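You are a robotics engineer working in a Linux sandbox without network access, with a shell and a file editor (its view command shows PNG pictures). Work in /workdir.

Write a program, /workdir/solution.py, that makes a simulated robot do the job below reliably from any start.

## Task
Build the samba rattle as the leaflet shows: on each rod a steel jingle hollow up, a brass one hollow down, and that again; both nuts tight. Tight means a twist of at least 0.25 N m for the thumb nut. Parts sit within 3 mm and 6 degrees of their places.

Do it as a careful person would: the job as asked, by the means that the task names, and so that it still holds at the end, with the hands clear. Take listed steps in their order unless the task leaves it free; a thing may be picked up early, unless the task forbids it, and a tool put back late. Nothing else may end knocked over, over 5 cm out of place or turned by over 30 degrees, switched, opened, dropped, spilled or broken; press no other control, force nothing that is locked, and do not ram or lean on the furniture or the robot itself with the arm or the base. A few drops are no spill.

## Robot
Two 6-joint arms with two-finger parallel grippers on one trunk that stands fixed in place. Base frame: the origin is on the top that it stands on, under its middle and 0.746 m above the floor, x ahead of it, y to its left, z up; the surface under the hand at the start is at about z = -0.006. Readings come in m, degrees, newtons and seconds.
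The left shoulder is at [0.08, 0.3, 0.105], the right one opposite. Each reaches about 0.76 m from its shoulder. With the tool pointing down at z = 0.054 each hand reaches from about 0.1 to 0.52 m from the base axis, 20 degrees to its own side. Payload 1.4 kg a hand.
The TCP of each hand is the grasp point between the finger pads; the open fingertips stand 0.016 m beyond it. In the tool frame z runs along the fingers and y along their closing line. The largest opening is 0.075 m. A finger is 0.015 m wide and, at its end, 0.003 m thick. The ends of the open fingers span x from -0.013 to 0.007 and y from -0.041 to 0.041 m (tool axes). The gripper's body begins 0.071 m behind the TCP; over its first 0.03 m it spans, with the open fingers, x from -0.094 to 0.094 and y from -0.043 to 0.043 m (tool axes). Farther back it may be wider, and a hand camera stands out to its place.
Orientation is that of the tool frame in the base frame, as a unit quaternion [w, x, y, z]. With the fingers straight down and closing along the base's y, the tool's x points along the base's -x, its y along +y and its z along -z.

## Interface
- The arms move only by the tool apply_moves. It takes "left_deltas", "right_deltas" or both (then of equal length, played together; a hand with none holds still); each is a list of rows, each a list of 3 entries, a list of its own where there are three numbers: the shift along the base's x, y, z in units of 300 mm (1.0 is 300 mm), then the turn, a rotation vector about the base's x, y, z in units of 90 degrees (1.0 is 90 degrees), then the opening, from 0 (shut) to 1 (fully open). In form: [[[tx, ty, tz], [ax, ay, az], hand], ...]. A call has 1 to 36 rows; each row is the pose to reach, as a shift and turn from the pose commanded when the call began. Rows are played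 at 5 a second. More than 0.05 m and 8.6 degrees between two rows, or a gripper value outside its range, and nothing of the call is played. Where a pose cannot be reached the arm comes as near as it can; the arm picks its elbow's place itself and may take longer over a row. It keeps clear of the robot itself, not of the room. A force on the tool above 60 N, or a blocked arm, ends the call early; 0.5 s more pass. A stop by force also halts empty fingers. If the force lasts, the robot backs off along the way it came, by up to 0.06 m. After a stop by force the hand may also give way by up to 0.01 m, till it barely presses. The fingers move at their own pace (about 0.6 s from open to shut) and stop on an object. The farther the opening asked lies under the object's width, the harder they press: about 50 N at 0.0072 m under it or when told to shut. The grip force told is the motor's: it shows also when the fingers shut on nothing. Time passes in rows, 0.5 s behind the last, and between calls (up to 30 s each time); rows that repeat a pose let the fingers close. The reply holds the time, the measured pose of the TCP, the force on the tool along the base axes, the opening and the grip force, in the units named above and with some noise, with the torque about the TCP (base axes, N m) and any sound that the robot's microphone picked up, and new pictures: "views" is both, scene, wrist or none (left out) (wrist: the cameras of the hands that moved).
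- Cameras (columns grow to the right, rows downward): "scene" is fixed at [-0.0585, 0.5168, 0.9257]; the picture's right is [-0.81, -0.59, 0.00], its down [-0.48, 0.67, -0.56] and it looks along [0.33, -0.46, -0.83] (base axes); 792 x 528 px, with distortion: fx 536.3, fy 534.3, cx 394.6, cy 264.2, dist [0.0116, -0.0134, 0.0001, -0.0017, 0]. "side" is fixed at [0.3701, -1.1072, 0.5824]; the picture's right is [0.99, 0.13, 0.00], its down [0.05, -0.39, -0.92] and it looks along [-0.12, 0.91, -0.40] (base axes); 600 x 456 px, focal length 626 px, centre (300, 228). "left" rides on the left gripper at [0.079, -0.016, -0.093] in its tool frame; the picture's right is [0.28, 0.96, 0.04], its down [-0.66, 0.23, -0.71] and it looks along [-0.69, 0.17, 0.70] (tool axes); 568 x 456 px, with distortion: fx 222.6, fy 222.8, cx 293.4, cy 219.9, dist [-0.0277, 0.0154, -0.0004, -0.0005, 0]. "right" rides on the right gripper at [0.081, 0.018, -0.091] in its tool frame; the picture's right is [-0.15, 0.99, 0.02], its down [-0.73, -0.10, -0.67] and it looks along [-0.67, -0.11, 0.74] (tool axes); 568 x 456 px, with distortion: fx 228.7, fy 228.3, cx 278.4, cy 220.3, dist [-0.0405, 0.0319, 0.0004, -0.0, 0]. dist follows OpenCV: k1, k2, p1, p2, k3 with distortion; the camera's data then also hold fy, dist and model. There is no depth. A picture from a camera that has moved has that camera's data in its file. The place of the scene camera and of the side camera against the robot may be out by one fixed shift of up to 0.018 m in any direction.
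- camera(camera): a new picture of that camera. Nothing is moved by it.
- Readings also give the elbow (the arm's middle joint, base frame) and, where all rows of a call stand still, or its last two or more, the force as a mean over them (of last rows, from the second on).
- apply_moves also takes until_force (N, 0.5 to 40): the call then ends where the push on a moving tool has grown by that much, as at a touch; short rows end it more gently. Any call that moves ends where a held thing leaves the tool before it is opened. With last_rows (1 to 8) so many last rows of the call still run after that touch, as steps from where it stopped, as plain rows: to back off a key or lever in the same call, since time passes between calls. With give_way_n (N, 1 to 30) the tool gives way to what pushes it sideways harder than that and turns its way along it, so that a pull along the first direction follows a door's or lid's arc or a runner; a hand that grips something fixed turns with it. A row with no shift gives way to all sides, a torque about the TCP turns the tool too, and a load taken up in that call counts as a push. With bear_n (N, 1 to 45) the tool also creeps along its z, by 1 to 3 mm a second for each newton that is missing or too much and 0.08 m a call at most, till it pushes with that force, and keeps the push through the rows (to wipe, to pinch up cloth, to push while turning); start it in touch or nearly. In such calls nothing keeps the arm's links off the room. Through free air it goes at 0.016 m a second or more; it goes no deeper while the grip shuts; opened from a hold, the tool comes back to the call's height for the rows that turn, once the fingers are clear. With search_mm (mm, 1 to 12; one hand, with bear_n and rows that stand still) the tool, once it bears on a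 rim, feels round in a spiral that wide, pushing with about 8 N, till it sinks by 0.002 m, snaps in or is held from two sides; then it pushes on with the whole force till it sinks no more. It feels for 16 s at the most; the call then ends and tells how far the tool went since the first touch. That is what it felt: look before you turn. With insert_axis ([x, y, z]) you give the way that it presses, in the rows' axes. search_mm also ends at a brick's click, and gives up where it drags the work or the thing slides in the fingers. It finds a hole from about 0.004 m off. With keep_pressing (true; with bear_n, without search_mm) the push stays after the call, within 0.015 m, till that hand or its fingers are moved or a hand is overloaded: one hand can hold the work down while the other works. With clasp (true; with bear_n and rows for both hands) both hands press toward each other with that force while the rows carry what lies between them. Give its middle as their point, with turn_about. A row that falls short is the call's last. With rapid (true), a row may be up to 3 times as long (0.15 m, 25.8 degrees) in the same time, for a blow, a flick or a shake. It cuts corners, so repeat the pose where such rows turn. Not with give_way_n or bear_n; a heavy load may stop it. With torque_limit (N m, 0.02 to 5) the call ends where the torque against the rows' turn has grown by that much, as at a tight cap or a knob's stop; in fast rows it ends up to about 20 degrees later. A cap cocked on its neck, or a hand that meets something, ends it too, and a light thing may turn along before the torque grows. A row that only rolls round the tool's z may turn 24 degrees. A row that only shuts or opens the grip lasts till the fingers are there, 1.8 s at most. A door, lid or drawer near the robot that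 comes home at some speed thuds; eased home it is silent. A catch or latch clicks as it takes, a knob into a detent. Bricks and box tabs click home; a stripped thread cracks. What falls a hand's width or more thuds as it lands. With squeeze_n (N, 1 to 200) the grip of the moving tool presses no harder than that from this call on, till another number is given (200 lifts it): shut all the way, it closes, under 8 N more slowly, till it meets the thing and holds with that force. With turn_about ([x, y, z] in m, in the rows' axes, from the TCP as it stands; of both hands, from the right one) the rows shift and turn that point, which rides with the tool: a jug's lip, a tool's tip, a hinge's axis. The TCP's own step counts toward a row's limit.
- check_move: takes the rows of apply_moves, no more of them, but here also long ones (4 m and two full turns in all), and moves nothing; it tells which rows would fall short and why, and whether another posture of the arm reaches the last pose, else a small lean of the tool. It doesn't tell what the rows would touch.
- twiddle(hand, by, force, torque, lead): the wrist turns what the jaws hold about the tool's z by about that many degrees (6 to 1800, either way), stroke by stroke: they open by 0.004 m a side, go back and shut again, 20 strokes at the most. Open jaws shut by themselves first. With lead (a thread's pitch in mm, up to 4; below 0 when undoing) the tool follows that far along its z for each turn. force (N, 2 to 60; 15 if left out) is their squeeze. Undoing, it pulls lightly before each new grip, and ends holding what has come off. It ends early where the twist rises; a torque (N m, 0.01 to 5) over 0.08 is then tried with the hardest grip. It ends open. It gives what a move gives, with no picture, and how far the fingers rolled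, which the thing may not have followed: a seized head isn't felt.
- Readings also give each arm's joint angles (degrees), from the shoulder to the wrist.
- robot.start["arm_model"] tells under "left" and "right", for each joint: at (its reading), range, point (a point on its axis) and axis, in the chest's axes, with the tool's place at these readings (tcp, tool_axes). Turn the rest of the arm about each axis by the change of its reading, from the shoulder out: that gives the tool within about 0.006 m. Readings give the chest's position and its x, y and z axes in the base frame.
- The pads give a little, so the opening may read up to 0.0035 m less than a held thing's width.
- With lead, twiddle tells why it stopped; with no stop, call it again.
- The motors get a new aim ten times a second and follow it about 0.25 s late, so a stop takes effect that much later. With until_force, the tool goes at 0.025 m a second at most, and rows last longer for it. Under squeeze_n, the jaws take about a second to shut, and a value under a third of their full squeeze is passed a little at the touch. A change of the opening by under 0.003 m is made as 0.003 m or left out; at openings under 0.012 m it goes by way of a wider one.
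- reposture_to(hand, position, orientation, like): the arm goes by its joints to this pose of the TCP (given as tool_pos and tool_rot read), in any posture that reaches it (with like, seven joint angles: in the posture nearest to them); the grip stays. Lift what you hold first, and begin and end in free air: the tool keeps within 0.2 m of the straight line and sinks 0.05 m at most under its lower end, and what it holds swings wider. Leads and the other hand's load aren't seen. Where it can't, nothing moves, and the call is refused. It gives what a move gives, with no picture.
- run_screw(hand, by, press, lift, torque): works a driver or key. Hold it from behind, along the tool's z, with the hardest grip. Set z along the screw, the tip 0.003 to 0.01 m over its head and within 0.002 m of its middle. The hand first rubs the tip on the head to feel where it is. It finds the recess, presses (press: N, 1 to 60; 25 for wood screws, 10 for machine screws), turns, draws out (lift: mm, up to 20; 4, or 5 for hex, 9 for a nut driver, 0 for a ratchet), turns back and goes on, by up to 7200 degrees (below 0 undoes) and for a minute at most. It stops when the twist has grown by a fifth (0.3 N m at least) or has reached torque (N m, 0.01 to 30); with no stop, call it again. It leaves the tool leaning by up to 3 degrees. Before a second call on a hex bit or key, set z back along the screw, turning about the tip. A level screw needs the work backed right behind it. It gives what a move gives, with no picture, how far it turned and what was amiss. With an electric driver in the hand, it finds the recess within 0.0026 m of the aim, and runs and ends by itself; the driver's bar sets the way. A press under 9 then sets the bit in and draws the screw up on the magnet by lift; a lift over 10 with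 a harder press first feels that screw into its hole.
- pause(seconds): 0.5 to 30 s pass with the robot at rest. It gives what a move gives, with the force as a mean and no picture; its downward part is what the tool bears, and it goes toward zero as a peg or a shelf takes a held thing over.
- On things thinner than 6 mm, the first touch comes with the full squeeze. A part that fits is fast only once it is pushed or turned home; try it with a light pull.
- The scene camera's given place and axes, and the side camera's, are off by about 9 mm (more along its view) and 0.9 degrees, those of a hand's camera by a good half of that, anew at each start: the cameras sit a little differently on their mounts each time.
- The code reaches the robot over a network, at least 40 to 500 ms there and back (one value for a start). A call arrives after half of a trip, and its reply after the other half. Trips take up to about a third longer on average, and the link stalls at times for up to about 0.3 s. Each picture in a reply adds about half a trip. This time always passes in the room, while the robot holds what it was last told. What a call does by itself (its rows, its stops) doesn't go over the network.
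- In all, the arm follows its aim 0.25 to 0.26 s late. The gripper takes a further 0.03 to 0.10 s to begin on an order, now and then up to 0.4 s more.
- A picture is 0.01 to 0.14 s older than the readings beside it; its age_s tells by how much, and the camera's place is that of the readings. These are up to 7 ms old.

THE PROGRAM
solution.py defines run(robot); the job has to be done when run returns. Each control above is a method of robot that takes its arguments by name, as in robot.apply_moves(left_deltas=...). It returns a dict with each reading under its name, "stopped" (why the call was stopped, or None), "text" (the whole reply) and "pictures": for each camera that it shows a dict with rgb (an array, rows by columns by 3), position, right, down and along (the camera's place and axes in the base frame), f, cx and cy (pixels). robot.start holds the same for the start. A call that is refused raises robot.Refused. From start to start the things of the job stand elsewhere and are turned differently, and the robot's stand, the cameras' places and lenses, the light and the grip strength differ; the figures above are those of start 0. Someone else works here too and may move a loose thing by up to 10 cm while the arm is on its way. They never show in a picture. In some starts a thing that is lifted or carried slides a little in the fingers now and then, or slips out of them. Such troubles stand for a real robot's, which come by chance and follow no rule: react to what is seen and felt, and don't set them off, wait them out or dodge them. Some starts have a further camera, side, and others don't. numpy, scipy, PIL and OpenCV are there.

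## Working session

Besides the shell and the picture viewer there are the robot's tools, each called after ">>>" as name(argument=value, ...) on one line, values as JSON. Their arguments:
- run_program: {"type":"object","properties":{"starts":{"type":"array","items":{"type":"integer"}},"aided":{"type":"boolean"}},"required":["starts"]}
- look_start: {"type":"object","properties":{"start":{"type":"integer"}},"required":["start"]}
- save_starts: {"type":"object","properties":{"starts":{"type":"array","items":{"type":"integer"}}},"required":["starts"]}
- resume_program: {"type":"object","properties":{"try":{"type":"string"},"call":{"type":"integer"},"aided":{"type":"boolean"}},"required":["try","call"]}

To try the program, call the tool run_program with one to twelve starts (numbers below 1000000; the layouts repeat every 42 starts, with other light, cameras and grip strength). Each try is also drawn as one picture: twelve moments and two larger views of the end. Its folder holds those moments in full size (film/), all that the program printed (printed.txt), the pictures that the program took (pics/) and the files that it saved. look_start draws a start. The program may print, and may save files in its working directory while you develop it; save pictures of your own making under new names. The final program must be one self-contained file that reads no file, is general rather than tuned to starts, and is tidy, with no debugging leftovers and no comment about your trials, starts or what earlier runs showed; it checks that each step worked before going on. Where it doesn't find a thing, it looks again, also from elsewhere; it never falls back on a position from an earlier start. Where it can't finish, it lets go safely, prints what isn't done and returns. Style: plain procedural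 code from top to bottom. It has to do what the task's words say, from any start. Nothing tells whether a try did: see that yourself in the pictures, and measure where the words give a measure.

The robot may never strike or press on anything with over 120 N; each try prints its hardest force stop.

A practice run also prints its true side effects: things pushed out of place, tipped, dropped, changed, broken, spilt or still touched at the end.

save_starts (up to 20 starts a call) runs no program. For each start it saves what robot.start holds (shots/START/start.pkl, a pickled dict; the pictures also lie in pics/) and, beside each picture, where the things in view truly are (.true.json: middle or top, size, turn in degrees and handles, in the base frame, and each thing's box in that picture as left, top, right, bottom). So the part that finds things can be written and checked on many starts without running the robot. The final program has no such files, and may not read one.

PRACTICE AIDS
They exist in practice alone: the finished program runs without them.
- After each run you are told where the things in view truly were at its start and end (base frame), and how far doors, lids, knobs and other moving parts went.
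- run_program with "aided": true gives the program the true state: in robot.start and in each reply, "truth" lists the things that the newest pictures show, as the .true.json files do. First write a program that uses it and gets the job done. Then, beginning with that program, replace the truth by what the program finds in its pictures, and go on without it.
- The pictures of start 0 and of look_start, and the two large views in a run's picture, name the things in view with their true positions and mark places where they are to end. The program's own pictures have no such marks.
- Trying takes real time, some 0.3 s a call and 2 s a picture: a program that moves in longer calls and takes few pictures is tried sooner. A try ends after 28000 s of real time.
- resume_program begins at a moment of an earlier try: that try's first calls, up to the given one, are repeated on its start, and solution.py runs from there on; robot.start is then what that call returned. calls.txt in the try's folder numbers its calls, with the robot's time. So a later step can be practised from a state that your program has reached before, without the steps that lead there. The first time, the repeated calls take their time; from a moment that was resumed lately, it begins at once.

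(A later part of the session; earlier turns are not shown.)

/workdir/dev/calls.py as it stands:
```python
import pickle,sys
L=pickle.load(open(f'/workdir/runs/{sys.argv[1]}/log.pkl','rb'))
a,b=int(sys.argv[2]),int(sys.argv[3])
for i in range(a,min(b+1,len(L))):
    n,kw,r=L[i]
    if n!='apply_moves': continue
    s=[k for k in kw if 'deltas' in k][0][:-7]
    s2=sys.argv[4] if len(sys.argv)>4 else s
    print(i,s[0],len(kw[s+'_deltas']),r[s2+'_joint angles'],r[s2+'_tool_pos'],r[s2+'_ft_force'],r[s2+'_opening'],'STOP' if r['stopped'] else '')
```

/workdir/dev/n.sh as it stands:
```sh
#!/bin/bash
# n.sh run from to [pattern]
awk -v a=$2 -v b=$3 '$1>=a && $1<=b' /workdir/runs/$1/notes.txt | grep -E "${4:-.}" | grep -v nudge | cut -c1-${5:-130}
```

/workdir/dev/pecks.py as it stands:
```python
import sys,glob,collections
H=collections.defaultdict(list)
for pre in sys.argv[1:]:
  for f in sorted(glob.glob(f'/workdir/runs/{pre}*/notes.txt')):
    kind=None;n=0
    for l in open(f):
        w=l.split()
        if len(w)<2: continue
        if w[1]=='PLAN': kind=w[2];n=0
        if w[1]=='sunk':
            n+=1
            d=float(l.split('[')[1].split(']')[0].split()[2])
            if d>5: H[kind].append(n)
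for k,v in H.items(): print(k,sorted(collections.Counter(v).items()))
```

>>> run_program(starts=[127,128,129,131,135,136,137,138,139,141])

```text
start 127: the program ran to its end; ended at 1776 s after 959 calls; force stops 0; side effects: none; picture: runs/026_start127/film.png
truly, at the start (base frame, m): rattle frame middle [0.335, 0.052, 0.043], turned -80.0 degrees; steel jingle middle [0.272, 0.38, 0.021], turned 99.0 degrees; steel jingle middle [0.339, 0.419, 0.021], turned 122.0 degrees; steel jingle middle [0.406, 0.459, 0.021], turned 111.0 degrees; steel jingle middle [0.312, 0.31, 0.021], turned -66.0 degrees; steel jingle middle [0.38, 0.35, 0.021], turned -70.0 degrees; steel jingle middle [0.447, 0.39, 0.021], turned -56.0 degrees; brass jingle middle [0.233, -0.228, 0.02], turned -73.0 degrees; brass jingle middle [0.31, -0.212, 0.02], turned -101.0 degrees; brass jingle middle [0.386, -0.194, 0.02], turned 91.0 degrees; brass jingle middle [0.251, -0.306, 0.02], turned 120.0 degrees; brass jingle middle [0.327, -0.289, 0.02], turned -82.0 degrees; brass jingle middle [0.404, -0.273, 0.02], turned -91.0 degrees; top rail middle [0.231, 0.057, 0.018], turned 98.0 degrees; spacer sleeve middle [0.229, -0.115, 0.021], turned -116.0 degrees; spacer sleeve middle [0.433, -0.376, 0.021], turned 26.0 degrees
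truly, at the end (base frame, m): rattle frame middle [0.338, 0.044, 0.043], turned -80.0 degrees; steel jingle middle [0.338, 0.044, 0.029], turned 32.0 degrees; steel jingle middle [0.348, -0.011, 0.019], turned 53.0 degrees; steel jingle middle [0.327, 0.099, 0.019], turned 79.0 degrees; steel jingle middle [0.327, 0.099, 0.029], turned -77.0 degrees; steel jingle middle [0.348, -0.011, 0.029], turned -126.0 degrees; steel jingle middle [0.338, 0.044, 0.019], turned -113.0 degrees; brass jingle middle [0.348, -0.01, 0.034], turned -49.0 degrees; brass jingle middle [0.328, 0.099, 0.034], turned -64.0 degrees; brass jingle middle [0.337, 0.043, 0.034], turned 126.0 degrees; brass jingle middle [0.348, -0.011, 0.024], turned -176.0 degrees; brass jingle middle [0.338, 0.044, 0.024], turned -32.0 degrees; brass jingle middle [0.327, 0.099, 0.024], turned -23.0 degrees; top rail middle [0.337, 0.044, 0.067], turned 100.0 degrees; spacer sleeve middle [0.319, 0.149, 0.039], turned -54.0 degrees; spacer sleeve middle [0.356, -0.06, 0.039], turned 61.0 degrees
The rattle is built and both nuts are tight.
cpu 134

start 128: the program ran to its end; ended at 2394 s after 2062 calls; force stops 0; side effects: none; picture: runs/026_start128/film.png
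truly, at the start (base frame, m): rattle frame middle [0.333, 0.086, 0.044], turned -83.0 degrees; steel jingle middle [0.219, 0.421, 0.022], turned 88.0 degrees; steel jingle middle [0.294, 0.442, 0.022], turned 106.0 degrees; steel jingle middle [0.369, 0.463, 0.022], turned 109.0 degrees; steel jingle middle [0.241, 0.344, 0.022], turned -83.0 degrees; steel jingle middle [0.317, 0.364, 0.022], turned -86.0 degrees; steel jingle middle [0.391, 0.386, 0.022], turned -73.0 degrees; brass jingle middle [0.18, -0.227, 0.02], turned 100.0 degrees; brass jingle middle [0.255, -0.208, 0.02], turned -83.0 degrees; brass jingle middle [0.331, -0.189, 0.02], turned -79.0 degrees; brass jingle middle [0.199, -0.305, 0.02], turned 99.0 degrees; brass jingle middle [0.275, -0.286, 0.02], turned 91.0 degrees; brass jingle middle [0.35, -0.266, 0.02], turned 122.0 degrees; top rail middle [0.275, 0.081, 0.019], turned 89.0 degrees; spacer sleeve middle [0.453, 0.218, 0.022], turned 139.0 degrees; spacer sleeve middle [0.447, -0.115, 0.022], turned 114.0 degrees
truly, at the end (base frame, m): rattle frame middle [0.312, 0.089, 0.044], turned -84.0 degrees; steel jingle middle [0.306, 0.145, 0.02], turned 34.0 degrees; steel jingle middle [0.311, 0.089, 0.02], turned 20.0 degrees; steel jingle middle [0.318, 0.033, 0.02], turned 20.0 degrees; steel jingle middle [0.318, 0.033, 0.03], turned -170.0 degrees; steel jingle middle [0.306, 0.144, 0.03], turned -117.0 degrees; steel jingle middle [0.312, 0.089, 0.03], turned -128.0 degrees; brass jingle middle [0.318, 0.033, 0.035], turned 143.0 degrees; brass jingle middle [0.311, 0.088, 0.035], turned -55.0 degrees; brass jingle middle [0.306, 0.143, 0.035], turned -13.0 degrees; brass jingle middle [0.318, 0.032, 0.025], turned 180.0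 degrees; brass jingle middle [0.312, 0.088, 0.025], turned 145.0 degrees; brass jingle middle [0.306, 0.143, 0.025], turned -160.0 degrees; top rail middle [0.311, 0.089, 0.068], turned 96.0 degrees; spacer sleeve middle [0.301, 0.194, 0.04], turned 154.0 degrees; spacer sleeve middle [0.323, -0.017, 0.04], turned 116.0 degrees
brass: the hand does not get over the pin
sleeve: the hand did not get over it
sleeve: it is not on the frame
The rattle is built and both nuts are tight.
cpu 206

start 129: the program ran to its end; ended at 2028 s after 1328 calls; force stops 0; side effects: none; picture: runs/026_start129/film.png
truly, at the start (base frame, m): rattle frame middle [0.312, -0.047, 0.039], turned -86.0 degrees; steel jingle middle [0.21, 0.328, 0.017], turned -85.0 degrees; steel jingle middle [0.288, 0.338, 0.017], turned 77.0 degrees; steel jingle middle [0.364, 0.345, 0.017], turned 102.0 degrees; steel jingle middle [0.218, 0.25, 0.017], turned 87.0 degrees; steel jingle middle [0.295, 0.257, 0.017], turned -76.0 degrees; steel jingle middle [0.374, 0.266, 0.017], turned 83.0 degrees; brass jingle middle [0.335, -0.326, 0.015], turned -66.0 degrees; brass jingle middle [0.413, -0.326, 0.015], turned -76.0 degrees; brass jingle middle [0.492, -0.327, 0.015], turned -81.0 degrees; brass jingle middle [0.336, -0.407, 0.015], turned -100.0 degrees; brass jingle middle [0.414, -0.406, 0.015], turned -88.0 degrees; brass jingle middle [0.491, -0.405, 0.015], turned 99.0 degrees; top rail middle [0.176, -0.044, 0.013], turned 99.0 degrees; spacer sleeve middle [0.084, 0.131, 0.017], turned -88.0 degrees; spacer sleeve middle [0.571, -0.268, 0.017], turned 9.0 degrees
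truly, at the end (base frame, m): rattle frame middle [0.309, -0.052, 0.039], turned -90.0 degrees; steel jingle middle [0.31, 0.004, 0.015], turned -150.0 degrees; steel jingle middle [0.309, -0.108, 0.015], turned 6.0 degrees; steel jingle middle [0.31, -0.053, 0.015], turned 36.0 degrees; steel jingle middle [0.31, 0.003, 0.025], turned 66.0 degrees; steel jingle middle [0.309, -0.109, 0.025], turned -130.0 degrees; steel jingle middle [0.31, -0.053, 0.025], turned 32.0 degrees; brass jingle middle [0.309, -0.109, 0.03], turned -24.0 degrees; brass jingle middle [0.31, 0.003, 0.03], turned -9.0 degrees; brass jingle middle [0.31, -0.053, 0.03], turned -21.0 degrees; brass jingle middle [0.31, -0.053, 0.02], turned -21.0 degrees; brass jingle middle [0.309, -0.109, 0.02], turned -52.0 degrees; brass jingle middle [0.311, 0.004, 0.02], turned -169.0 degrees; top rail middle [0.309, -0.053, 0.062], turned 90.0 degrees; spacer sleeve middle [0.31, 0.054, 0.035], turned -59.0 degrees; spacer sleeve middle [0.308, -0.159, 0.035], turned 28.0 degrees
nut: it is not where it was
nut: it is not on the frame
nut: the frame is not where it was
The rattle is built and both nuts are tight.
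cpu 139

start 131: the program ran to its end; ended at 2074 s after 1222 calls; force stops 0; side effects: none; picture: runs/026_start131/film.png
truly, at the start (base frame, m): rattle frame middle [0.362, 0.117, 0.037], turned -100.0 degrees; steel jingle middle [0.241, 0.537, 0.015], turned -91.0 degrees; steel jingle middle [0.318, 0.521, 0.015], turned -100.0 degrees; steel jingle middle [0.395, 0.506, 0.015], turned 101.0 degrees; steel jingle middle [0.226, 0.459, 0.015], turned -83.0 degrees; steel jingle middle [0.302, 0.443, 0.015], turned 84.0 degrees; steel jingle middle [0.379, 0.429, 0.015], turned -117.0 degrees; brass jingle middle [0.195, -0.164, 0.013], turned 70.0 degrees; brass jingle middle [0.271, -0.186, 0.013], turned -101.0 degrees; brass jingle middle [0.345, -0.208, 0.013], turned -99.0 degrees; brass jingle middle [0.173, -0.24, 0.013], turned 72.0 degrees; brass jingle middle [0.247, -0.263, 0.013], turned -109.0 degrees; brass jingle middle [0.322, -0.285, 0.013], turned 87.0 degrees; top rail middle [0.229, 0.039, 0.012], turned -94.0 degrees; spacer sleeve middle [0.499, 0.296, 0.015], turned 44.0 degrees; spacer sleeve middle [0.265, 0.217, 0.015], turned 169.0 degrees
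truly, at the end (base frame, m): rattle frame middle [0.358, 0.115, 0.037], turned -99.0 degrees; steel jingle middle [0.359, 0.116, 0.013], turned -173.0 degrees; steel jingle middle [0.368, 0.171, 0.013], turned -164.0 degrees; steel jingle middle [0.349, 0.061, 0.013], turned 1.0 degrees; steel jingle middle [0.368, 0.17, 0.023], turned -145.0 degrees; steel jingle middle [0.358, 0.115, 0.023], turned 22.0 degrees; steel jingle middle [0.349, 0.061, 0.023], turned 152.0 degrees; brass jingle middle [0.358, 0.115, 0.028], turned 98.0 degrees; brass jingle middle [0.368, 0.171, 0.028], turned -8.0 degrees; brass jingle middle [0.349, 0.06, 0.028], turned -79.0 degrees; brass jingle middle [0.349, 0.06, 0.018], turned 129.0 degrees; brass jingle middle [0.359, 0.115, 0.018], turned -50.0 degrees; brass jingle middle [0.367, 0.171, 0.018], turned 143.0 degrees; top rail middle [0.358, 0.115, 0.06], turned -99.0 degrees; spacer sleeve middle [0.342, 0.011, 0.033], turned -13.0 degrees; spacer sleeve middle [0.375, 0.22, 0.033], turned 163.0 degrees
The rattle is built and both nuts are tight.
cpu 175

start 135: the program ran to its end; ended at 1406 s after 1011 calls; force stops 0; side effects: none; picture: runs/026_start135/film.png
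truly, at the start (base frame, m): rattle frame middle [0.354, -0.003, 0.041], turned -84.0 degrees; steel jingle middle [0.221, 0.304, 0.019], turned 82.0 degrees; steel jingle middle [0.3, 0.312, 0.019], turned 80.0 degrees; steel jingle middle [0.376, 0.318, 0.019], turned -82.0 degrees; steel jingle middle [0.228, 0.225, 0.019], turned -88.0 degrees; steel jingle middle [0.306, 0.232, 0.019], turned 90.0 degrees; steel jingle middle [0.383, 0.239, 0.019], turned 82.0 degrees; brass jingle middle [0.191, -0.421, 0.017], turned -30.0 degrees; brass jingle middle [0.237, -0.359, 0.017], turned 146.0 degrees; brass jingle middle [0.283, -0.296, 0.017], turned -37.0 degrees; brass jingle middle [0.255, -0.469, 0.017], turned -25.0 degrees; brass jingle middle [0.301, -0.405, 0.017], turned -19.0 degrees; brass jingle middle [0.349, -0.343, 0.017], turned 137.0 degrees; top rail middle [0.268, -0.084, 0.015], turned -78.0 degrees; spacer sleeve middle [0.193, 0.077, 0.019], turned -159.0 degrees; spacer sleeve middle [0.489, -0.107, 0.027], turned 178.0 degrees
truly, at the end (base frame, m): rattle frame middle [0.341, -0.009, 0.041], turned -88.0 degrees; steel jingle middle [0.341, -0.009, 0.017], turned -1.0 degrees; brass jingle middle [0.343, -0.065, 0.022], turned 32.0 degrees; brass jingle middle [0.341, -0.009, 0.032], turned -142.0 degrees; brass jingle middle [0.338, 0.047, 0.032], turned 40.0 degrees; brass jingle middle [0.341, -0.009, 0.022], turned 44.0 degrees; brass jingle middle [0.339, 0.047, 0.022], turned 73.0 degrees; brass jingle middle [0.344, -0.065, 0.032], turned -179.0 degrees; top rail middle [0.341, -0.01, 0.064], turned -87.0 degrees; spacer sleeve middle [0.346, -0.116, 0.037], turned 141.0 degrees; spacer sleeve middle [0.337, 0.096, 0.037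], turned -161.0 degrees; thumb nut middle [0.346, -0.115, 0.077], turned 38.0 degrees; thumb nut middle [0.337, 0.096, 0.077], turned 124.0 degrees; jingle board middle [0.27, -0.382, 0.011], turned -36.0 degrees; jingle board middle [0.302, 0.272, 0.011], turned -85.0 degrees; rail rest middle [0.268, -0.084, 0.003], turned -95.0 degrees
The rattle is built and both nuts are tight.
cpu 136

start 136: the program ran to its end; ended at 1574 s after 1248 calls; force stops 0; side effects: none; picture: runs/026_start136/film.png
truly, at the start (base frame, m): rattle frame middle [0.318, -0.115, 0.043], turned -85.0 degrees; steel jingle middle [0.198, 0.22, 0.021], turned 86.0 degrees; steel jingle middle [0.277, 0.22, 0.021], turned 97.0 degrees; steel jingle middle [0.355, 0.219, 0.021], turned 77.0 degrees; steel jingle middle [0.198, 0.141, 0.021], turned -99.0 degrees; steel jingle middle [0.276, 0.139, 0.021], turned 75.0 degrees; steel jingle middle [0.354, 0.14, 0.021], turned 96.0 degrees; brass jingle middle [0.355, -0.408, 0.019], turned -53.0 degrees; brass jingle middle [0.425, -0.374, 0.019], turned 114.0 degrees; brass jingle middle [0.495, -0.341, 0.019], turned 128.0 degrees; brass jingle middle [0.389, -0.48, 0.019], turned 102.0 degrees; brass jingle middle [0.46, -0.446, 0.019], turned 104.0 degrees; brass jingle middle [0.53, -0.412, 0.019], turned -65.0 degrees; top rail middle [0.249, -0.186, 0.017], turned 86.0 degrees; spacer sleeve middle [0.375, -0.151, 0.021], turned 12.0 degrees; spacer sleeve middle [0.118, -0.434, 0.021], turned 58.0 degrees
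truly, at the end (base frame, m): rattle frame middle [0.309, -0.114, 0.043], turned -88.0 degrees; steel jingle middle [0.311, -0.171, 0.019], turned -24.0 degrees; steel jingle middle [0.307, -0.059, 0.019], turned 90.0 degrees; steel jingle middle [0.309, -0.115, 0.019], turned 32.0 degrees; steel jingle middle [0.31, -0.171, 0.029], turned -149.0 degrees; steel jingle middle [0.309, -0.114, 0.029], turned 45.0 degrees; steel jingle middle [0.307, -0.058, 0.029], turned 98.0 degrees; brass jingle middle [0.309, -0.115, 0.034], turned 2.0 degrees; brass jingle middle [0.31, -0.17, 0.034], turned 151.0 degrees; brass jingle middle [0.307, -0.059, 0.034], turned -149.0 degrees; brass jingle middle [0.31, -0.171, 0.024], turned 155.0 degrees; brass jingle middle [0.307, -0.059, 0.024], turned -163.0 degrees; brass jingle middle [0.309, -0.115, 0.024], turned -2.0 degrees; top rail middle [0.308, -0.115, 0.066], turned 92.0 degrees; spacer sleeve middle [0.305, -0.009, 0.039], turned 19.0 degrees; spacer sleeve middle [0.313, -0.221, 0.039], turned -163.0 degrees
The rattle is built and both nuts are tight.
cpu 133

start 137: the program ran to its end; ended at 1643 s after 1204 calls; force stops 0; side effects: none; picture: runs/026_start137/film.png
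truly, at the start (base frame, m): rattle frame middle [0.334, 0.045, 0.037], turned 103.0 degrees; steel jingle middle [0.277, 0.423, 0.015], turned 105.0 degrees; steel jingle middle [0.354, 0.438, 0.015], turned 110.0 degrees; steel jingle middle [0.43, 0.453, 0.015], turned -98.0 degrees; steel jingle middle [0.292, 0.345, 0.015], turned 109.0 degrees; steel jingle middle [0.37, 0.359, 0.015], turned 98.0 degrees; steel jingle middle [0.445, 0.375, 0.015], turned 89.0 degrees; brass jingle middle [0.288, -0.23, 0.013], turned -89.0 degrees; brass jingle middle [0.367, -0.23, 0.013], turned 100.0 degrees; brass jingle middle [0.444, -0.23, 0.013], turned -70.0 degrees; brass jingle middle [0.289, -0.31, 0.013], turned -91.0 degrees; brass jingle middle [0.368, -0.31, 0.013], turned -69.0 degrees; brass jingle middle [0.444, -0.31, 0.013], turned -88.0 degrees; top rail middle [0.194, -0.005, 0.011], turned 95.0 degrees; spacer sleeve middle [0.061, 0.158, 0.015], turned 136.0 degrees; spacer sleeve middle [0.436, 0.143, 0.023], turned 173.0 degrees
truly, at the end (base frame, m): rattle frame middle [0.339, 0.048, 0.037], turned 100.0 degrees; steel jingle middle [0.348, -0.007, 0.013], turned 7.0 degrees; steel jingle middle [0.33, 0.102, 0.013], turned 74.0 degrees; steel jingle middle [0.339, 0.047, 0.013], turned -167.0 degrees; steel jingle middle [0.339, 0.048, 0.023], turned 47.0 degrees; steel jingle middle [0.348, -0.007, 0.023], turned 20.0 degrees; steel jingle middle [0.33, 0.104, 0.023], turned 63.0 degrees; brass jingle middle [0.33, 0.102, 0.028], turned -38.0 degrees; brass jingle middle [0.349, -0.008, 0.028], turned 129.0 degrees; brass jingle middle [0.339, 0.047, 0.028], turned -17.0 degrees; brass jingle middle [0.339, 0.047, 0.018], turned -25.0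 degrees; brass jingle middle [0.329, 0.102, 0.018], turned -3.0 degrees; brass jingle middle [0.349, -0.008, 0.018], turned -31.0 degrees; top rail middle [0.34, 0.048, 0.06], turned 100.0 degrees; spacer sleeve middle [0.358, -0.057, 0.033], turned 141.0 degrees; thumb nut middle [0.358, -0.057, 0.073], turned -156.0 degrees
The rattle is built and both nuts are tight.
cpu 122

start 138: the program ran to its end; ended at 2798 s after 2309 calls; force stops 0; side effects: none; picture: runs/026_start138/film.png
truly, at the start (base frame, m): rattle frame middle [0.32, 0.094, 0.035], turned -132.0 degrees; steel jingle middle [0.494, 0.481, 0.013], turned -157.0 degrees; steel jingle middle [0.539, 0.416, 0.013], turned 27.0 degrees; steel jingle middle [0.583, 0.352, 0.013], turned -161.0 degrees; steel jingle middle [0.428, 0.435, 0.013], turned 36.0 degrees; steel jingle middle [0.472, 0.372, 0.013], turned -163.0 degrees; steel jingle middle [0.516, 0.307, 0.013], turned -167.0 degrees; brass jingle middle [0.117, -0.051, 0.011], turned -140.0 degrees; brass jingle middle [0.166, -0.111, 0.011], turned 25.0 degrees; brass jingle middle [0.218, -0.17, 0.011], turned 32.0 degrees; brass jingle middle [0.056, -0.102, 0.011], turned 17.0 degrees; brass jingle middle [0.105, -0.163, 0.011], turned 47.0 degrees; brass jingle middle [0.156, -0.222, 0.011], turned -148.0 degrees; top rail middle [0.274, 0.214, 0.009], turned -135.0 degrees; spacer sleeve middle [0.249, 0.351, 0.013], turned 67.0 degrees; spacer sleeve middle [0.547, 0.101, 0.013], turned -154.0 degrees
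truly, at the end (base frame, m): rattle frame middle [0.314, 0.11, 0.035], turned -134.0 degrees; steel jingle middle [0.314, 0.109, 0.011], turned 139.0 degrees; steel jingle middle [0.352, 0.151, 0.011], turned -168.0 degrees; steel jingle middle [0.276, 0.07, 0.021], turned -7.0 degrees; steel jingle middle [0.314, 0.111, 0.021], turned 152.0 degrees; brass jingle middle [0.276, 0.069, 0.026], turned -116.0 degrees; brass jingle middle [0.353, 0.15, 0.026], turned 18.0 degrees; brass jingle middle [0.315, 0.11, 0.026], turned 52.0 degrees; brass jingle middle [0.314, 0.111, 0.016], turned 84.0 degrees; brass jingle middle [0.353, 0.15, 0.016], turned 58.0 degrees; brass jingle middle [0.275, 0.069, 0.016], turned -29.0 degrees; top rail middle [0.314, 0.11, 0.058], turned -134.0 degrees; spacer sleeve middle [0.24, 0.034, 0.031], turned -3.0 degrees; spacer sleeve middle [0.388, 0.187, 0.031], turned 178.0 degrees; thumb nut middle [0.241, 0.034, 0.071], turned -33.0 degrees; thumb nut middle [0.388, 0.187, 0.071], turned 138.0 degrees
The rattle is built and both nuts are tight.
cpu 184

start 139: the program ran to its end; ended at 2357 s after 1716 calls; force stops 0; side effects: none; picture: runs/026_start139/film.png
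truly, at the start (base frame, m): rattle frame middle [0.306, -0.127, 0.038], turned -91.0 degrees; steel jingle middle [0.152, 0.187, 0.016], turned 81.0 degrees; steel jingle middle [0.229, 0.189, 0.016], turned 99.0 degrees; steel jingle middle [0.307, 0.191, 0.016], turned 85.0 degrees; steel jingle middle [0.153, 0.107, 0.016], turned 82.0 degrees; steel jingle middle [0.232, 0.108, 0.016], turned 112.0 degrees; steel jingle middle [0.309, 0.111, 0.016], turned -96.0 degrees; brass jingle middle [0.206, -0.413, 0.014], turned 71.0 degrees; brass jingle middle [0.275, -0.452, 0.014], turned 92.0 degrees; brass jingle middle [0.342, -0.491, 0.014], turned 71.0 degrees; brass jingle middle [0.166, -0.482, 0.014], turned 60.0 degrees; brass jingle middle [0.234, -0.52, 0.014], turned 48.0 degrees; brass jingle middle [0.302, -0.56, 0.014], turned -115.0 degrees; top rail middle [0.209, -0.145, 0.012], turned 101.0 degrees; spacer sleeve middle [0.523, 0.048, 0.016], turned 96.0 degrees; spacer sleeve middle [0.405, -0.208, 0.024], turned -23.0 degrees
truly, at the end (base frame, m): rattle frame middle [0.304, -0.126, 0.038], turned -89.0 degrees; steel jingle middle [0.306, -0.181, 0.014], turned -18.0 degrees; steel jingle middle [0.305, -0.07, 0.014], turned 101.0 degrees; steel jingle middle [0.305, -0.126, 0.014], turned 48.0 degrees; steel jingle middle [0.305, -0.126, 0.024], turned 26.0 degrees; steel jingle middle [0.306, -0.182, 0.024], turned 74.0 degrees; steel jingle middle [0.303, -0.07, 0.024], turned -80.0 degrees; brass jingle middle [0.305, -0.126, 0.029], turned 161.0 degrees; brass jingle middle [0.303, -0.07, 0.029], turned -158.0 degrees; brass jingle middle [0.306, -0.182, 0.029], turned 133.0 degrees; brass jingle middle [0.306, -0.182, 0.019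], turned 146.0 degrees; brass jingle middle [0.303, -0.07, 0.019], turned 173.0 degrees; brass jingle middle [0.305, -0.126, 0.019], turned -46.0 degrees; top rail middle [0.303, -0.126, 0.061], turned 91.0 degrees; spacer sleeve middle [0.305, -0.232, 0.034], turned 101.0 degrees; spacer sleeve middle [0.303, -0.02, 0.034], turned 13.0 degrees
sleeve: the frame is not where it was
sleeve: the frame is not where it was
sleeve: the hand does not get over the pin
sleeve: it was put back
sleeve: it is not on the frame
The rattle is built and both nuts are tight.
cpu 173

start 141: the program ran to its end; ended at 1603 s after 1319 calls; force stops 0; side effects: none; picture: runs/026_start141/film.png
truly, at the start (base frame, m): rattle frame middle [0.319, 0.0, 0.043], turned -80.0 degrees; steel jingle middle [0.263, 0.411, 0.021], turned -87.0 degrees; steel jingle middle [0.34, 0.4, 0.021], turned -123.0 degrees; steel jingle middle [0.416, 0.386, 0.021], turned 83.0 degrees; steel jingle middle [0.25, 0.332, 0.021], turned 65.0 degrees; steel jingle middle [0.326, 0.32, 0.021], turned -109.0 degrees; steel jingle middle [0.404, 0.307, 0.021], turned -114.0 degrees; brass jingle middle [0.223, -0.283, 0.019], turned 99.0 degrees; brass jingle middle [0.299, -0.267, 0.019], turned -68.0 degrees; brass jingle middle [0.375, -0.251, 0.019], turned -80.0 degrees; brass jingle middle [0.238, -0.361, 0.019], turned -87.0 degrees; brass jingle middle [0.315, -0.347, 0.019], turned 89.0 degrees; brass jingle middle [0.391, -0.331, 0.019], turned 105.0 degrees; top rail middle [0.219, 0.018, 0.017], turned 82.0 degrees; spacer sleeve middle [0.472, 0.255, 0.021], turned 39.0 degrees; spacer sleeve middle [0.062, -0.095, 0.021], turned 52.0 degrees
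truly, at the end (base frame, m): rattle frame middle [0.318, 0.0, 0.043], turned -81.0 degrees; steel jingle middle [0.31, 0.055, 0.019], turned -131.0 degrees; steel jingle middle [0.317, 0.0, 0.019], turned 166.0 degrees; steel jingle middle [0.326, -0.055, 0.019], turned 14.0 degrees; steel jingle middle [0.326, -0.055, 0.029], turned -158.0 degrees; steel jingle middle [0.31, 0.056, 0.029], turned -131.0 degrees; brass jingle middle [0.318, 0.0, 0.034], turned -174.0 degrees; brass jingle middle [0.31, 0.055, 0.034], turned 13.0 degrees; brass jingle middle [0.327, -0.055, 0.034], turned -42.0 degrees; brass jingle middle [0.327, -0.055, 0.024], turned -33.0 degrees; brass jingle middle [0.31, 0.055, 0.024], turned -177.0 degrees; brass jingle middle [0.318, 0.0, 0.024], turned 173.0 degrees; top rail middle [0.318, 0.0, 0.066], turned 99.0 degrees; spacer sleeve middle [0.302, 0.105, 0.039], turned -17.0 degrees; spacer sleeve middle [0.334, -0.105, 0.039], turned 12.0 degrees; thumb nut middle [0.334, -0.105, 0.079], turned 85.0 degrees
rail: it slipped out of the fingers
rail: it has to be found again
rail: the frame is not where it was
rail: it slipped out of the fingers
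rail: it has to be found again
rail: the frame is not where it was
The rattle is built and both nuts are tight.
cpu 138
```

```bash
cd /workdir && ls runs/026_start128 | tr '\n' ' '; cat dev/truths.py | head -20; python3 dev/pecks.py 026; for s in 127 128 129 131 135 136 137 138 139 141; do echo $s nudges $(grep -c nudge runs/026_start$s/notes.txt) miss $(grep -c miss runs/026_start$s/notes.txt) wind $(grep -c wind runs/026_start$s/notes.txt) chk $(grep -c check_move runs/026_start$s/calls.txt) $(grep -E '!!|TRAVEL' runs/026_start$s/notes.txt | grep -v torque | cut -c1-70 | tr '\n' ';' | cut -c1-330); done
```

```text
calls.txt film film.png log.pkl notes.txt pics printed.txt shop1064.pkl shop1095.pkl shop1159.pkl shop149.pkl shop1729.pkl shop1924.pkl shop508.pkl shop55.pkl shop598.pkl shop905.pkl solution.py import json,glob,pickle,sys,numpy as np
def truth(s):
    seen={}
    for f in glob.glob(f'/workdir/shots/{s}/pics/*.true.json'):
        for t in json.load(open(f))['things']:
            seen[(t['name'],tuple(t.get('centre',t.get('top'))))]=t
    return list(seen.values())
if __name__=='__main__':
  for s in list(range(20,46))+[84,85]:
    T=truth(s)
    o=f'{s}: '
    for n in ('steel jingle','brass jingle'):
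        c=np.array([t['centre'] for t in T if t['name']==n]); o+=f"{n[:2]}{len(c)} {c.mean(0)[0]:.2f},{c.mean(0)[1]:.2f} | "
    for t in T:
        if 'jingle' not in t['name']: o+=f"{t['name'].split()[-1]} {t['centre'][0]:.2f},{t['centre'][1]:.2f} "+(f"y{t['yaw']:.0f}" if 'slee' not in t['name'] else f"t{t['tilt']}")+' | '
    print(o)
steel [(1, 54), (2, 5), (3, 1)]
brass [(1, 52), (2, 2), (3, 2), (4, 4)]
sleeve [(1, 19), (5, 1)]
rail [(1, 8), (2, 1), (5, 1)]
nut [(1, 17), (3, 1), (10, 1), (13, 1)]
127 nudges 176 miss 50 wind 69 chk 56
128 nudges 404 miss 120 wind 113 chk 568
129 nudges 181 miss 48 wind 57 chk 267 1233 !! apply_moves stopped in row 10 (right hand): the held thing lef;
131 nudges 226 miss 49 wind 59 chk 264
135 nudges 145 miss 39 wind 57 chk 171 992 !! apply_moves stopped in row 5 (left hand): the held thing left t;
136 nudges 224 miss 56 wind 105 chk 249
137 nudges 254 miss 60 wind 68 chk 195
138 nudges 246 miss 64 wind 63 chk 1244
139 nudges 337 miss 71 wind 88 chk 337 900 !! apply_moves None ["row 1 (row 1: the arm can't take that pose f;1126 TRAVEL [2.43 6.39 1.95 2.05];
141 nudges 115 miss 46 wind 65 chk 337 653 !! apply_moves stopped in row 5 (right hand): the held thing left ;728 !! apply_moves stopped in row 5 (left hand): the held thing left t;
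```

View /workdir/runs/026_start141/film.png

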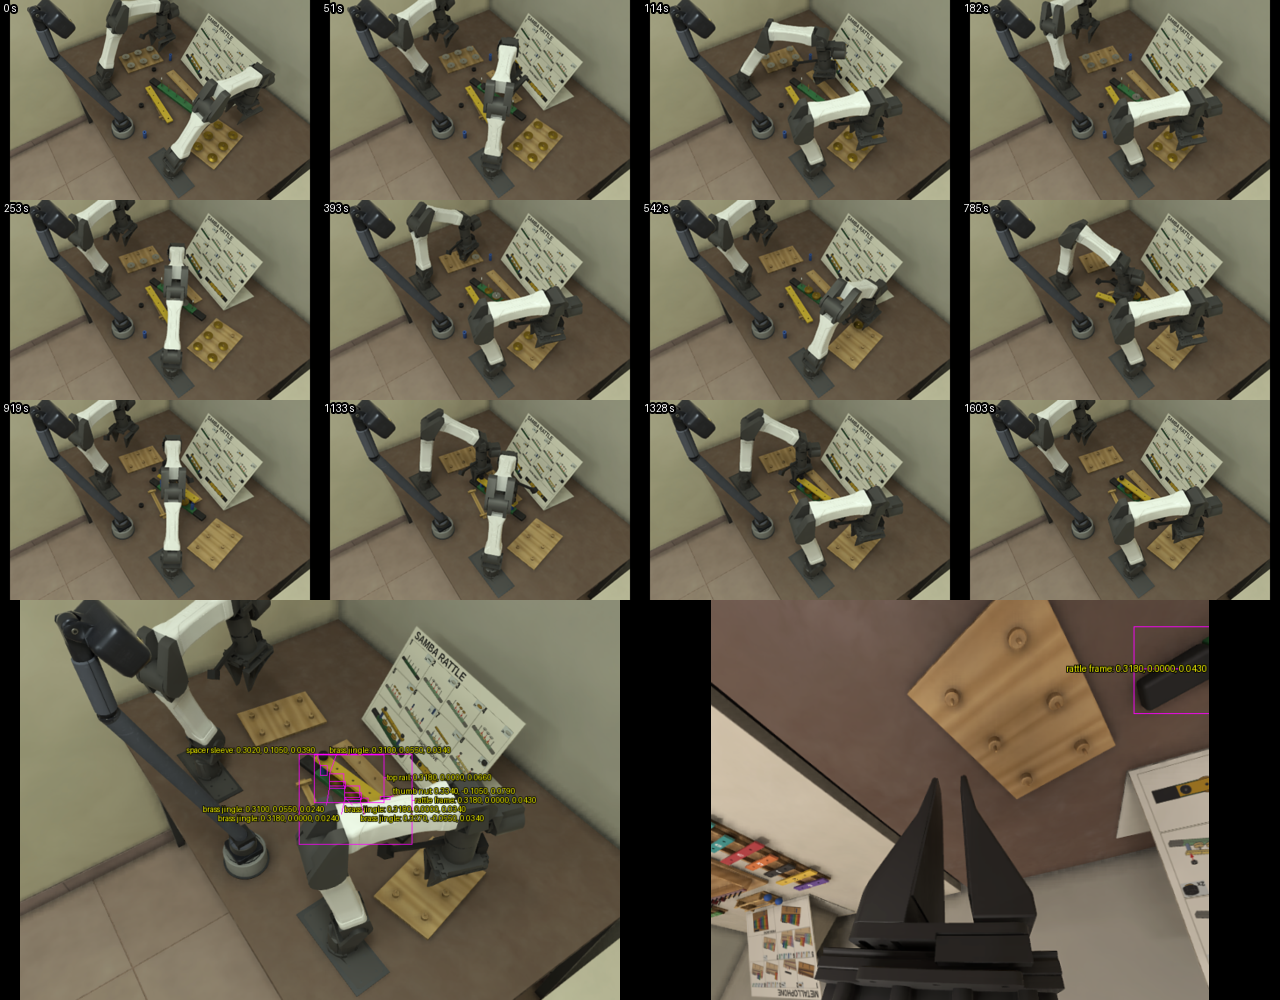

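```bash
cd /workdir && dev/n.sh 026_start141 630 810 "PLAN|part|grip|TROUB|held|!!|find rail" | head -24; python3 dev/calls.py 026_start141 648 656;python3 dev/calls.py 026_start141 724 730; dev/n.sh 026_start129 1215 1330 "wind|TROU|!!|on pin" | cut -c1-100; dev/n.sh 026_start135 975 1011 "wind|TROU|!!|on pin"| cut -c1-100
```

```text
631 held [-0.57  0.16  0.66  0.04 -0.47  0.  ] 0.6 0.76
633 held [-0.44  0.13  0.55  0.07 -0.41 -0.01] 2.0 0.77
642 PLAN rail 0 right (0, 0, 0.02)
646 part [-0.38  0.76 -0.9   0.28 -0.02 -0.01] 0.92
649 part [-0.3  -0.44  0.28 -0.   -0.04  0.  ] 0.9
651 gripped 31.4 53.2 [-0.23  0.    7.47]
653 !! apply_moves stopped in row 5 (right hand): the held thing left the tool; the commanded pose is now the measured one []
656 TROUBLE it slipped out of the fingers
656 TROUBLE it has to be found again
716 TROUBLE the frame is not where it was
716 find rail [229.45  32.72   9.34] 1 0.62
716 PLAN rail 0 left (6, 6, 0.02)
719 part [ 0.72  0.49 -0.93 -0.    0.04  0.17] 0.91
722 part [-0.96 -0.34 -0.02 -0.09  0.03 -0.13] 0.84
726 gripped 31.5 52.8 [-0.36  0.   12.38]
728 !! apply_moves stopped in row 5 (left hand): the held thing left the tool; the commanded pose is now the measured one []
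731 TROUBLE it slipped out of the fingers
731 TROUBLE it has to be found again
790 TROUBLE the frame is not where it was
790 find rail [228.3   34.58   8.55] 0 0.71
790 PLAN rail 0 right (0, 0, 0.26)
793 part [ 0.34 -0.27 -0.72  0.08  0.07 -0.33] 0.92
796 part [-0.56  0.02  0.18  0.03  0.09  0.13] 0.89
798 gripped 31.4 52.5 [-1.22  0.   11.36]
648 r 8 [67.5, 30.6, 0.0, 87.4, 58.9, 90.2, -18.3] [0.215, 0.0366, 0.0284] [-0.1, -0.3, 0.4] 0.0448 
650 r 3 [67.5, 30.5, 0.0, 87.4, 58.9, 89.9, -18.4] [0.2146, 0.0368, 0.0286] [0.8, -0.3, -0.6] 0.0448 
651 r 4 [67.4, 30.5, 0.0, 87.4, 59.0, 89.9, -18.4] [0.2147, 0.0366, 0.0286] [0.2, -0.7, -0.1] 0.0314 
652 r 6 [67.3, 29.9, 0.0, 83.5, 63.9, 90.0, -18.5] [0.2156, 0.036, 0.0496] [0.3, 0.0, -1.4] 0.0314 
653 r 5 [67.0, 25.5, 0.0, 65.2, 82.1, 90.4, -18.9] [0.2183, 0.0328, 0.1567] [0.6, 0.6, -2.0] 0.0214 STOP
654 r 5 [55.3, 31.5, 0.0, 56.4, 84.5, 90.9, -48.6] [0.3189, 0.0117, 0.1577] [-2.6, -2.9, -2.3] 0.0245 
655 r 6 [55.4, 34.8, 0.0, 59.9, 82.4, 90.1, -49.0] [0.3165, 0.0125, 0.1205] [-1.6, -1.6, -0.2] 0.0245 
656 r 18 [40.3, 31.0, 0.0, 66.9, 79.9, 91.0, -63.7] [0.3901, -0.076, 0.1168] [2.4, 2.4, 0.5] 0.0245 
724 l 2 [57.1, 17.7, 0.0, 107.6, 49.1, 90.1, 2.0] [0.2295, 0.0352, 0.0205] [-0.3, 1.0, 2.7] 0.045 
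725 l 6 [57.1, 17.7, 0.0, 107.7, 49.0, 90.2, 2.1] [0.2298, 0.0355, 0.0201] [-0.1, -0.5, 9.6] 0.045 
726 l 4 [57.0, 17.7, 0.0, 107.6, 49.1, 89.7, 2.0] [0.2289, 0.0349, 0.0203] [-1.5, 0.6, 2.8] 0.0315 
727 l 6 [57.0, 16.9, 0.0, 104.4, 54.0, 89.7, 2.0] [0.2287, 0.0363, 0.0385] [0.3, 0.4, -1.9] 0.0315 
728 l 5 [56.7, 14.1, 0.0, 82.1, 78.8, 89.7, 1.3] [0.2294, 0.0388, 0.1508] [-0.7, -0.1, -0.4] 0.0246 STOP
729 l 4 [50.5, 28.7, 0.0, 60.9, 80.8, 87.6, -26.3] [0.3194, 0.0048, 0.154] [-3.1, 3.1, -0.5] 0.0246 
730 l 5 [50.5, 31.9, 0.0, 63.3, 79.6, 87.7, -26.3] [0.3186, 0.0063, 0.1232] [-0.4, 0.8, 1.2] 0.0246 
1216 on pin [-0.03  0.25  5.04 -2.13 -0.1  -6.05] 0.82
1220 wind 3 True 0.5 0.01 [2.0, 0.1, 10.9] [-2.0, -1.4, 1.8] 23.3
1222 wind 180 True 1.4 0.14 [1.5, -0.8, 12.0] [1.2, -0.1, 3.3] 23.1
1226 on pin [ 0.22 -0.26  2.9   0.05  0.41 -5.74] 0.92
1231 wind 3 True 1.2 0.12 [1.2, 0.2, 12.6] [-2.1, -2.4, 0.7] 23.3
1233 !! apply_moves stopped in row 10 (right hand): the held thing left the tool; the commanded pose
1234 wind 152 False 27.7 -0.04 [-1.9, 1.0, 10.1] [-0.5, 0.7, 0.1] 14.7
1238 TROUBLE the frame is not where it was
1312 on pin [  0.04   0.82   0.48  -0.21  -0.01 -10.51] 0.9
1315 on pin [ 0.21  0.82 -0.48  1.55 -0.43 -6.68] 0.88
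1320 wind 3 True 2.4 0.37 [0.1, 1.4, 10.9] [-0.6, -0.4, 1.7] 24.8
1321 wind 6 True 3.2 0.5 [-0.2, 0.9, 9.7] [-3.0, -1.6, 1.1] 24.8
975 wind 180 True 0.3 0.01 [2.0, -1.9, 2.8] [0.5, 0.9, 6.1] 24.8
979 on pin [-0.15 -0.55  3.26 -3.23 -0.   -4.9 ] 0.88
981 wind 3 True 0.8 0.01 [0.2, -0.9, 1.8] [0.5, -0.1, 8.3] 24.8
983 wind 180 True 1.0 0.06 [3.6, -1.1, 4.0] [0.4, 0.1, 7.3] 24.8
987 on pin [ 0.11  0.27  2.05 -1.47  0.66 -5.3 ] 0.88
990 wind 3 True 1.0 0.09 [-1.7, 0.1, 2.2] [0.0, -0.2, 8.1] 24.8
992 !! apply_moves stopped in row 5 (left hand): the held thing left the tool; the commanded pose is
993 wind 123 False 57.4 0.0 [0.1, -0.6, 1.4] [0.9, 0.4, 8.3] 16.4
996 on pin [-0.03 -0.64  2.52 -1.83  0.62 -3.24] 0.84
1002 wind 3 True 2.0 0.23 [-1.9, 1.4, 0.9] [1.2, 1.0, 7.3] 24.1
1003 wind 6 True 4.1 0.44 [-0.4, 0.5, 1.6] [1.6, -0.1, 7.5] 24.1
1004 wind 9 True 4.5 0.5 [-0.4, -0.1, 0.9] [-0.4, 0.8, 7.7] 24.1
```

```bash
cd /workdir && python3 - <<'E'
import glob
for f in sorted(glob.glob('runs/026*/notes.txt')):
    blk=[]
    for l in list(open(f))+['0 PLAN']:
        w=l.split()
        if w[1]=='PLAN':
            s=[x for x in blk if ' sunk ' in x]
            if len(s)>=4:
                print(f[5:17],blk[0].strip(),'|',[x for x in blk if 'gripped' in x][0].strip(),'|',[x for x in blk if ' held ' in x][1].strip())
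                print('    ',' '.join(x.split()[0]+'('+','.join('%.1f'%float(y) for y in x.split('[')[1].split(']')[0].split())+')' for x in s))
            blk=[]
        blk.append(l)
E
```

```text
026_start127 372 PLAN brass 56 right (18, 18, 0.18) | 379 gripped 42.7 52.9 [0.68 0.   7.4 ] | 385 held [-0.13 -0.13 -0.33  0.06  1.09 -0.02] 1.0 0.68
     396(-0.7,0.5,2.0) 402(-1.2,-0.4,3.9) 415(-0.7,0.2,5.0) 438(-0.4,0.6,10.7)
026_start128 905 PLAN sleeve -106 right (6, 6, 0.02) | 918 gripped 16.8 41.7 [-0.58  0.    5.25] | 924 held [ 0.08 -0.16  0.51  0.06  0.17 -0.  ] 0.3 0.71
     938(0.8,-0.0,-0.9) 950(-1.1,-1.6,-0.8) 960(1.8,-0.1,-1.1) 975(1.2,0.8,-1.1) 985(-0.7,-0.1,6.7)
026_start128 1370 PLAN nut 106 left (0, 0, 0.0) | 1379 gripped 23.5 57.4 [0.25 0.   9.  ] | 1385 held [-0.89  0.02 -0.08 -0.14  0.45  2.78] 0.3 0.8
     1404(0.2,-0.3,-1.6) 1421(0.6,-0.4,-1.7) 1428(1.1,0.2,-1.8) 1436(0.6,1.0,-2.1) 1449(1.3,-0.7,-1.9) 1460(0.2,0.2,-1.7) 1464(2.9,-0.8,-1.9) 1472(-0.6,0.7,-1.9) 1481(2.8,0.1,-2.0) 1491(-1.2,-0.7,8.4)
026_start128 1512 PLAN nut -106 left (6, 6, 0.02) | 1525 gripped 23.2 56.5 [0.23 0.   8.6 ] | 1534 held [ 0.09  0.07 -0.16 -0.84  0.46 -8.15] 2.3 0.83
     1563(1.2,0.2,-1.8) 1573(2.1,-0.2,-1.7) 1589(2.1,0.6,-1.8) 1628(1.1,1.1,-1.9) 1644(-0.3,-0.6,4.0) 1662(-0.5,-0.6,4.8) 1668(-0.3,-0.9,3.1) 1675(-1.9,0.3,-1.6) 1681(5.3,0.3,-1.9) 1689(-2.5,0.3,-1.5) 1702(1.5,-1.0,-1.8) 1715(1.9,1.3,-1.8) 1724(-0.2,-0.8,6.8)
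026_start138 705 PLAN brass 56 right (24, 24, 1.11) | 718 gripped 41.8 57.6 [0.87 0.   6.39] | 727 held [-0.3   0.04 -0.39  0.14 -1.09 -0.06] 0.9 0.47
     740(-1.1,0.1,-3.6) 752(1.0,-0.9,1.4) 772(-0.8,0.5,-3.6) 788(1.6,0.3,8.6)
026_start138 1078 PLAN brass 0 right (12, 12, 0.08) | 1088 gripped 41.8 57.7 [-0.68  0.    6.52] | 1094 held [-0.21 -0.11 -1.07 -0.13  1.76  0.01] 1.9 0.59
     1108(0.6,0.1,4.4) 1114(-0.2,-0.3,3.3) 1118(-0.4,-0.4,1.1) 1127(0.7,0.9,5.9)
026_start138 1719 PLAN brass 56 right (24, 24, 0.33) | 1736 gripped 41.0 46.2 [1.98 0.   7.34] | 1745 held [-0.29  0.03 -0.36  0.09 -2.07 -0.06] 1.9 0.44
     1771(0.7,0.1,2.3) 1787(-1.6,-0.3,-4.7) 1800(2.6,-0.2,-2.1) 1818(2.0,0.5,7.9)
026_start139 742 PLAN sleeve -106 left (42, 42, 2.47) | 754 gripped 16.8 43.5 [-0.56  0.    6.64] | 792 held [-0.73  0.07  0.6  -0.05 -0.85  0.06] 1.6 0.78
     865(-3.3,-2.7,0.7) 904(0.3,-3.4,-0.1) 915(1.2,-0.2,0.2) 927(-0.8,-0.5,0.3) 951(-2.2,-1.2,0.1) 967(-1.6,-1.3,-0.1) 988(2.1,-1.8,0.2)
026_start141 790 PLAN rail 0 right (0, 0, 0.26) | 798 gripped 31.4 52.5 [-1.22  0.   11.36] | 807 held [ 0.08 -0.11 -0.08  0.07 -0.32  0.2 ] 0.9 0.84
     815(-0.3,-0.4,3.7) 822(0.6,-1.4,0.4) 831(1.5,-0.6,0.4) 841(0.1,0.5,0.6) 851(-1.2,0.3,5.5)
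```

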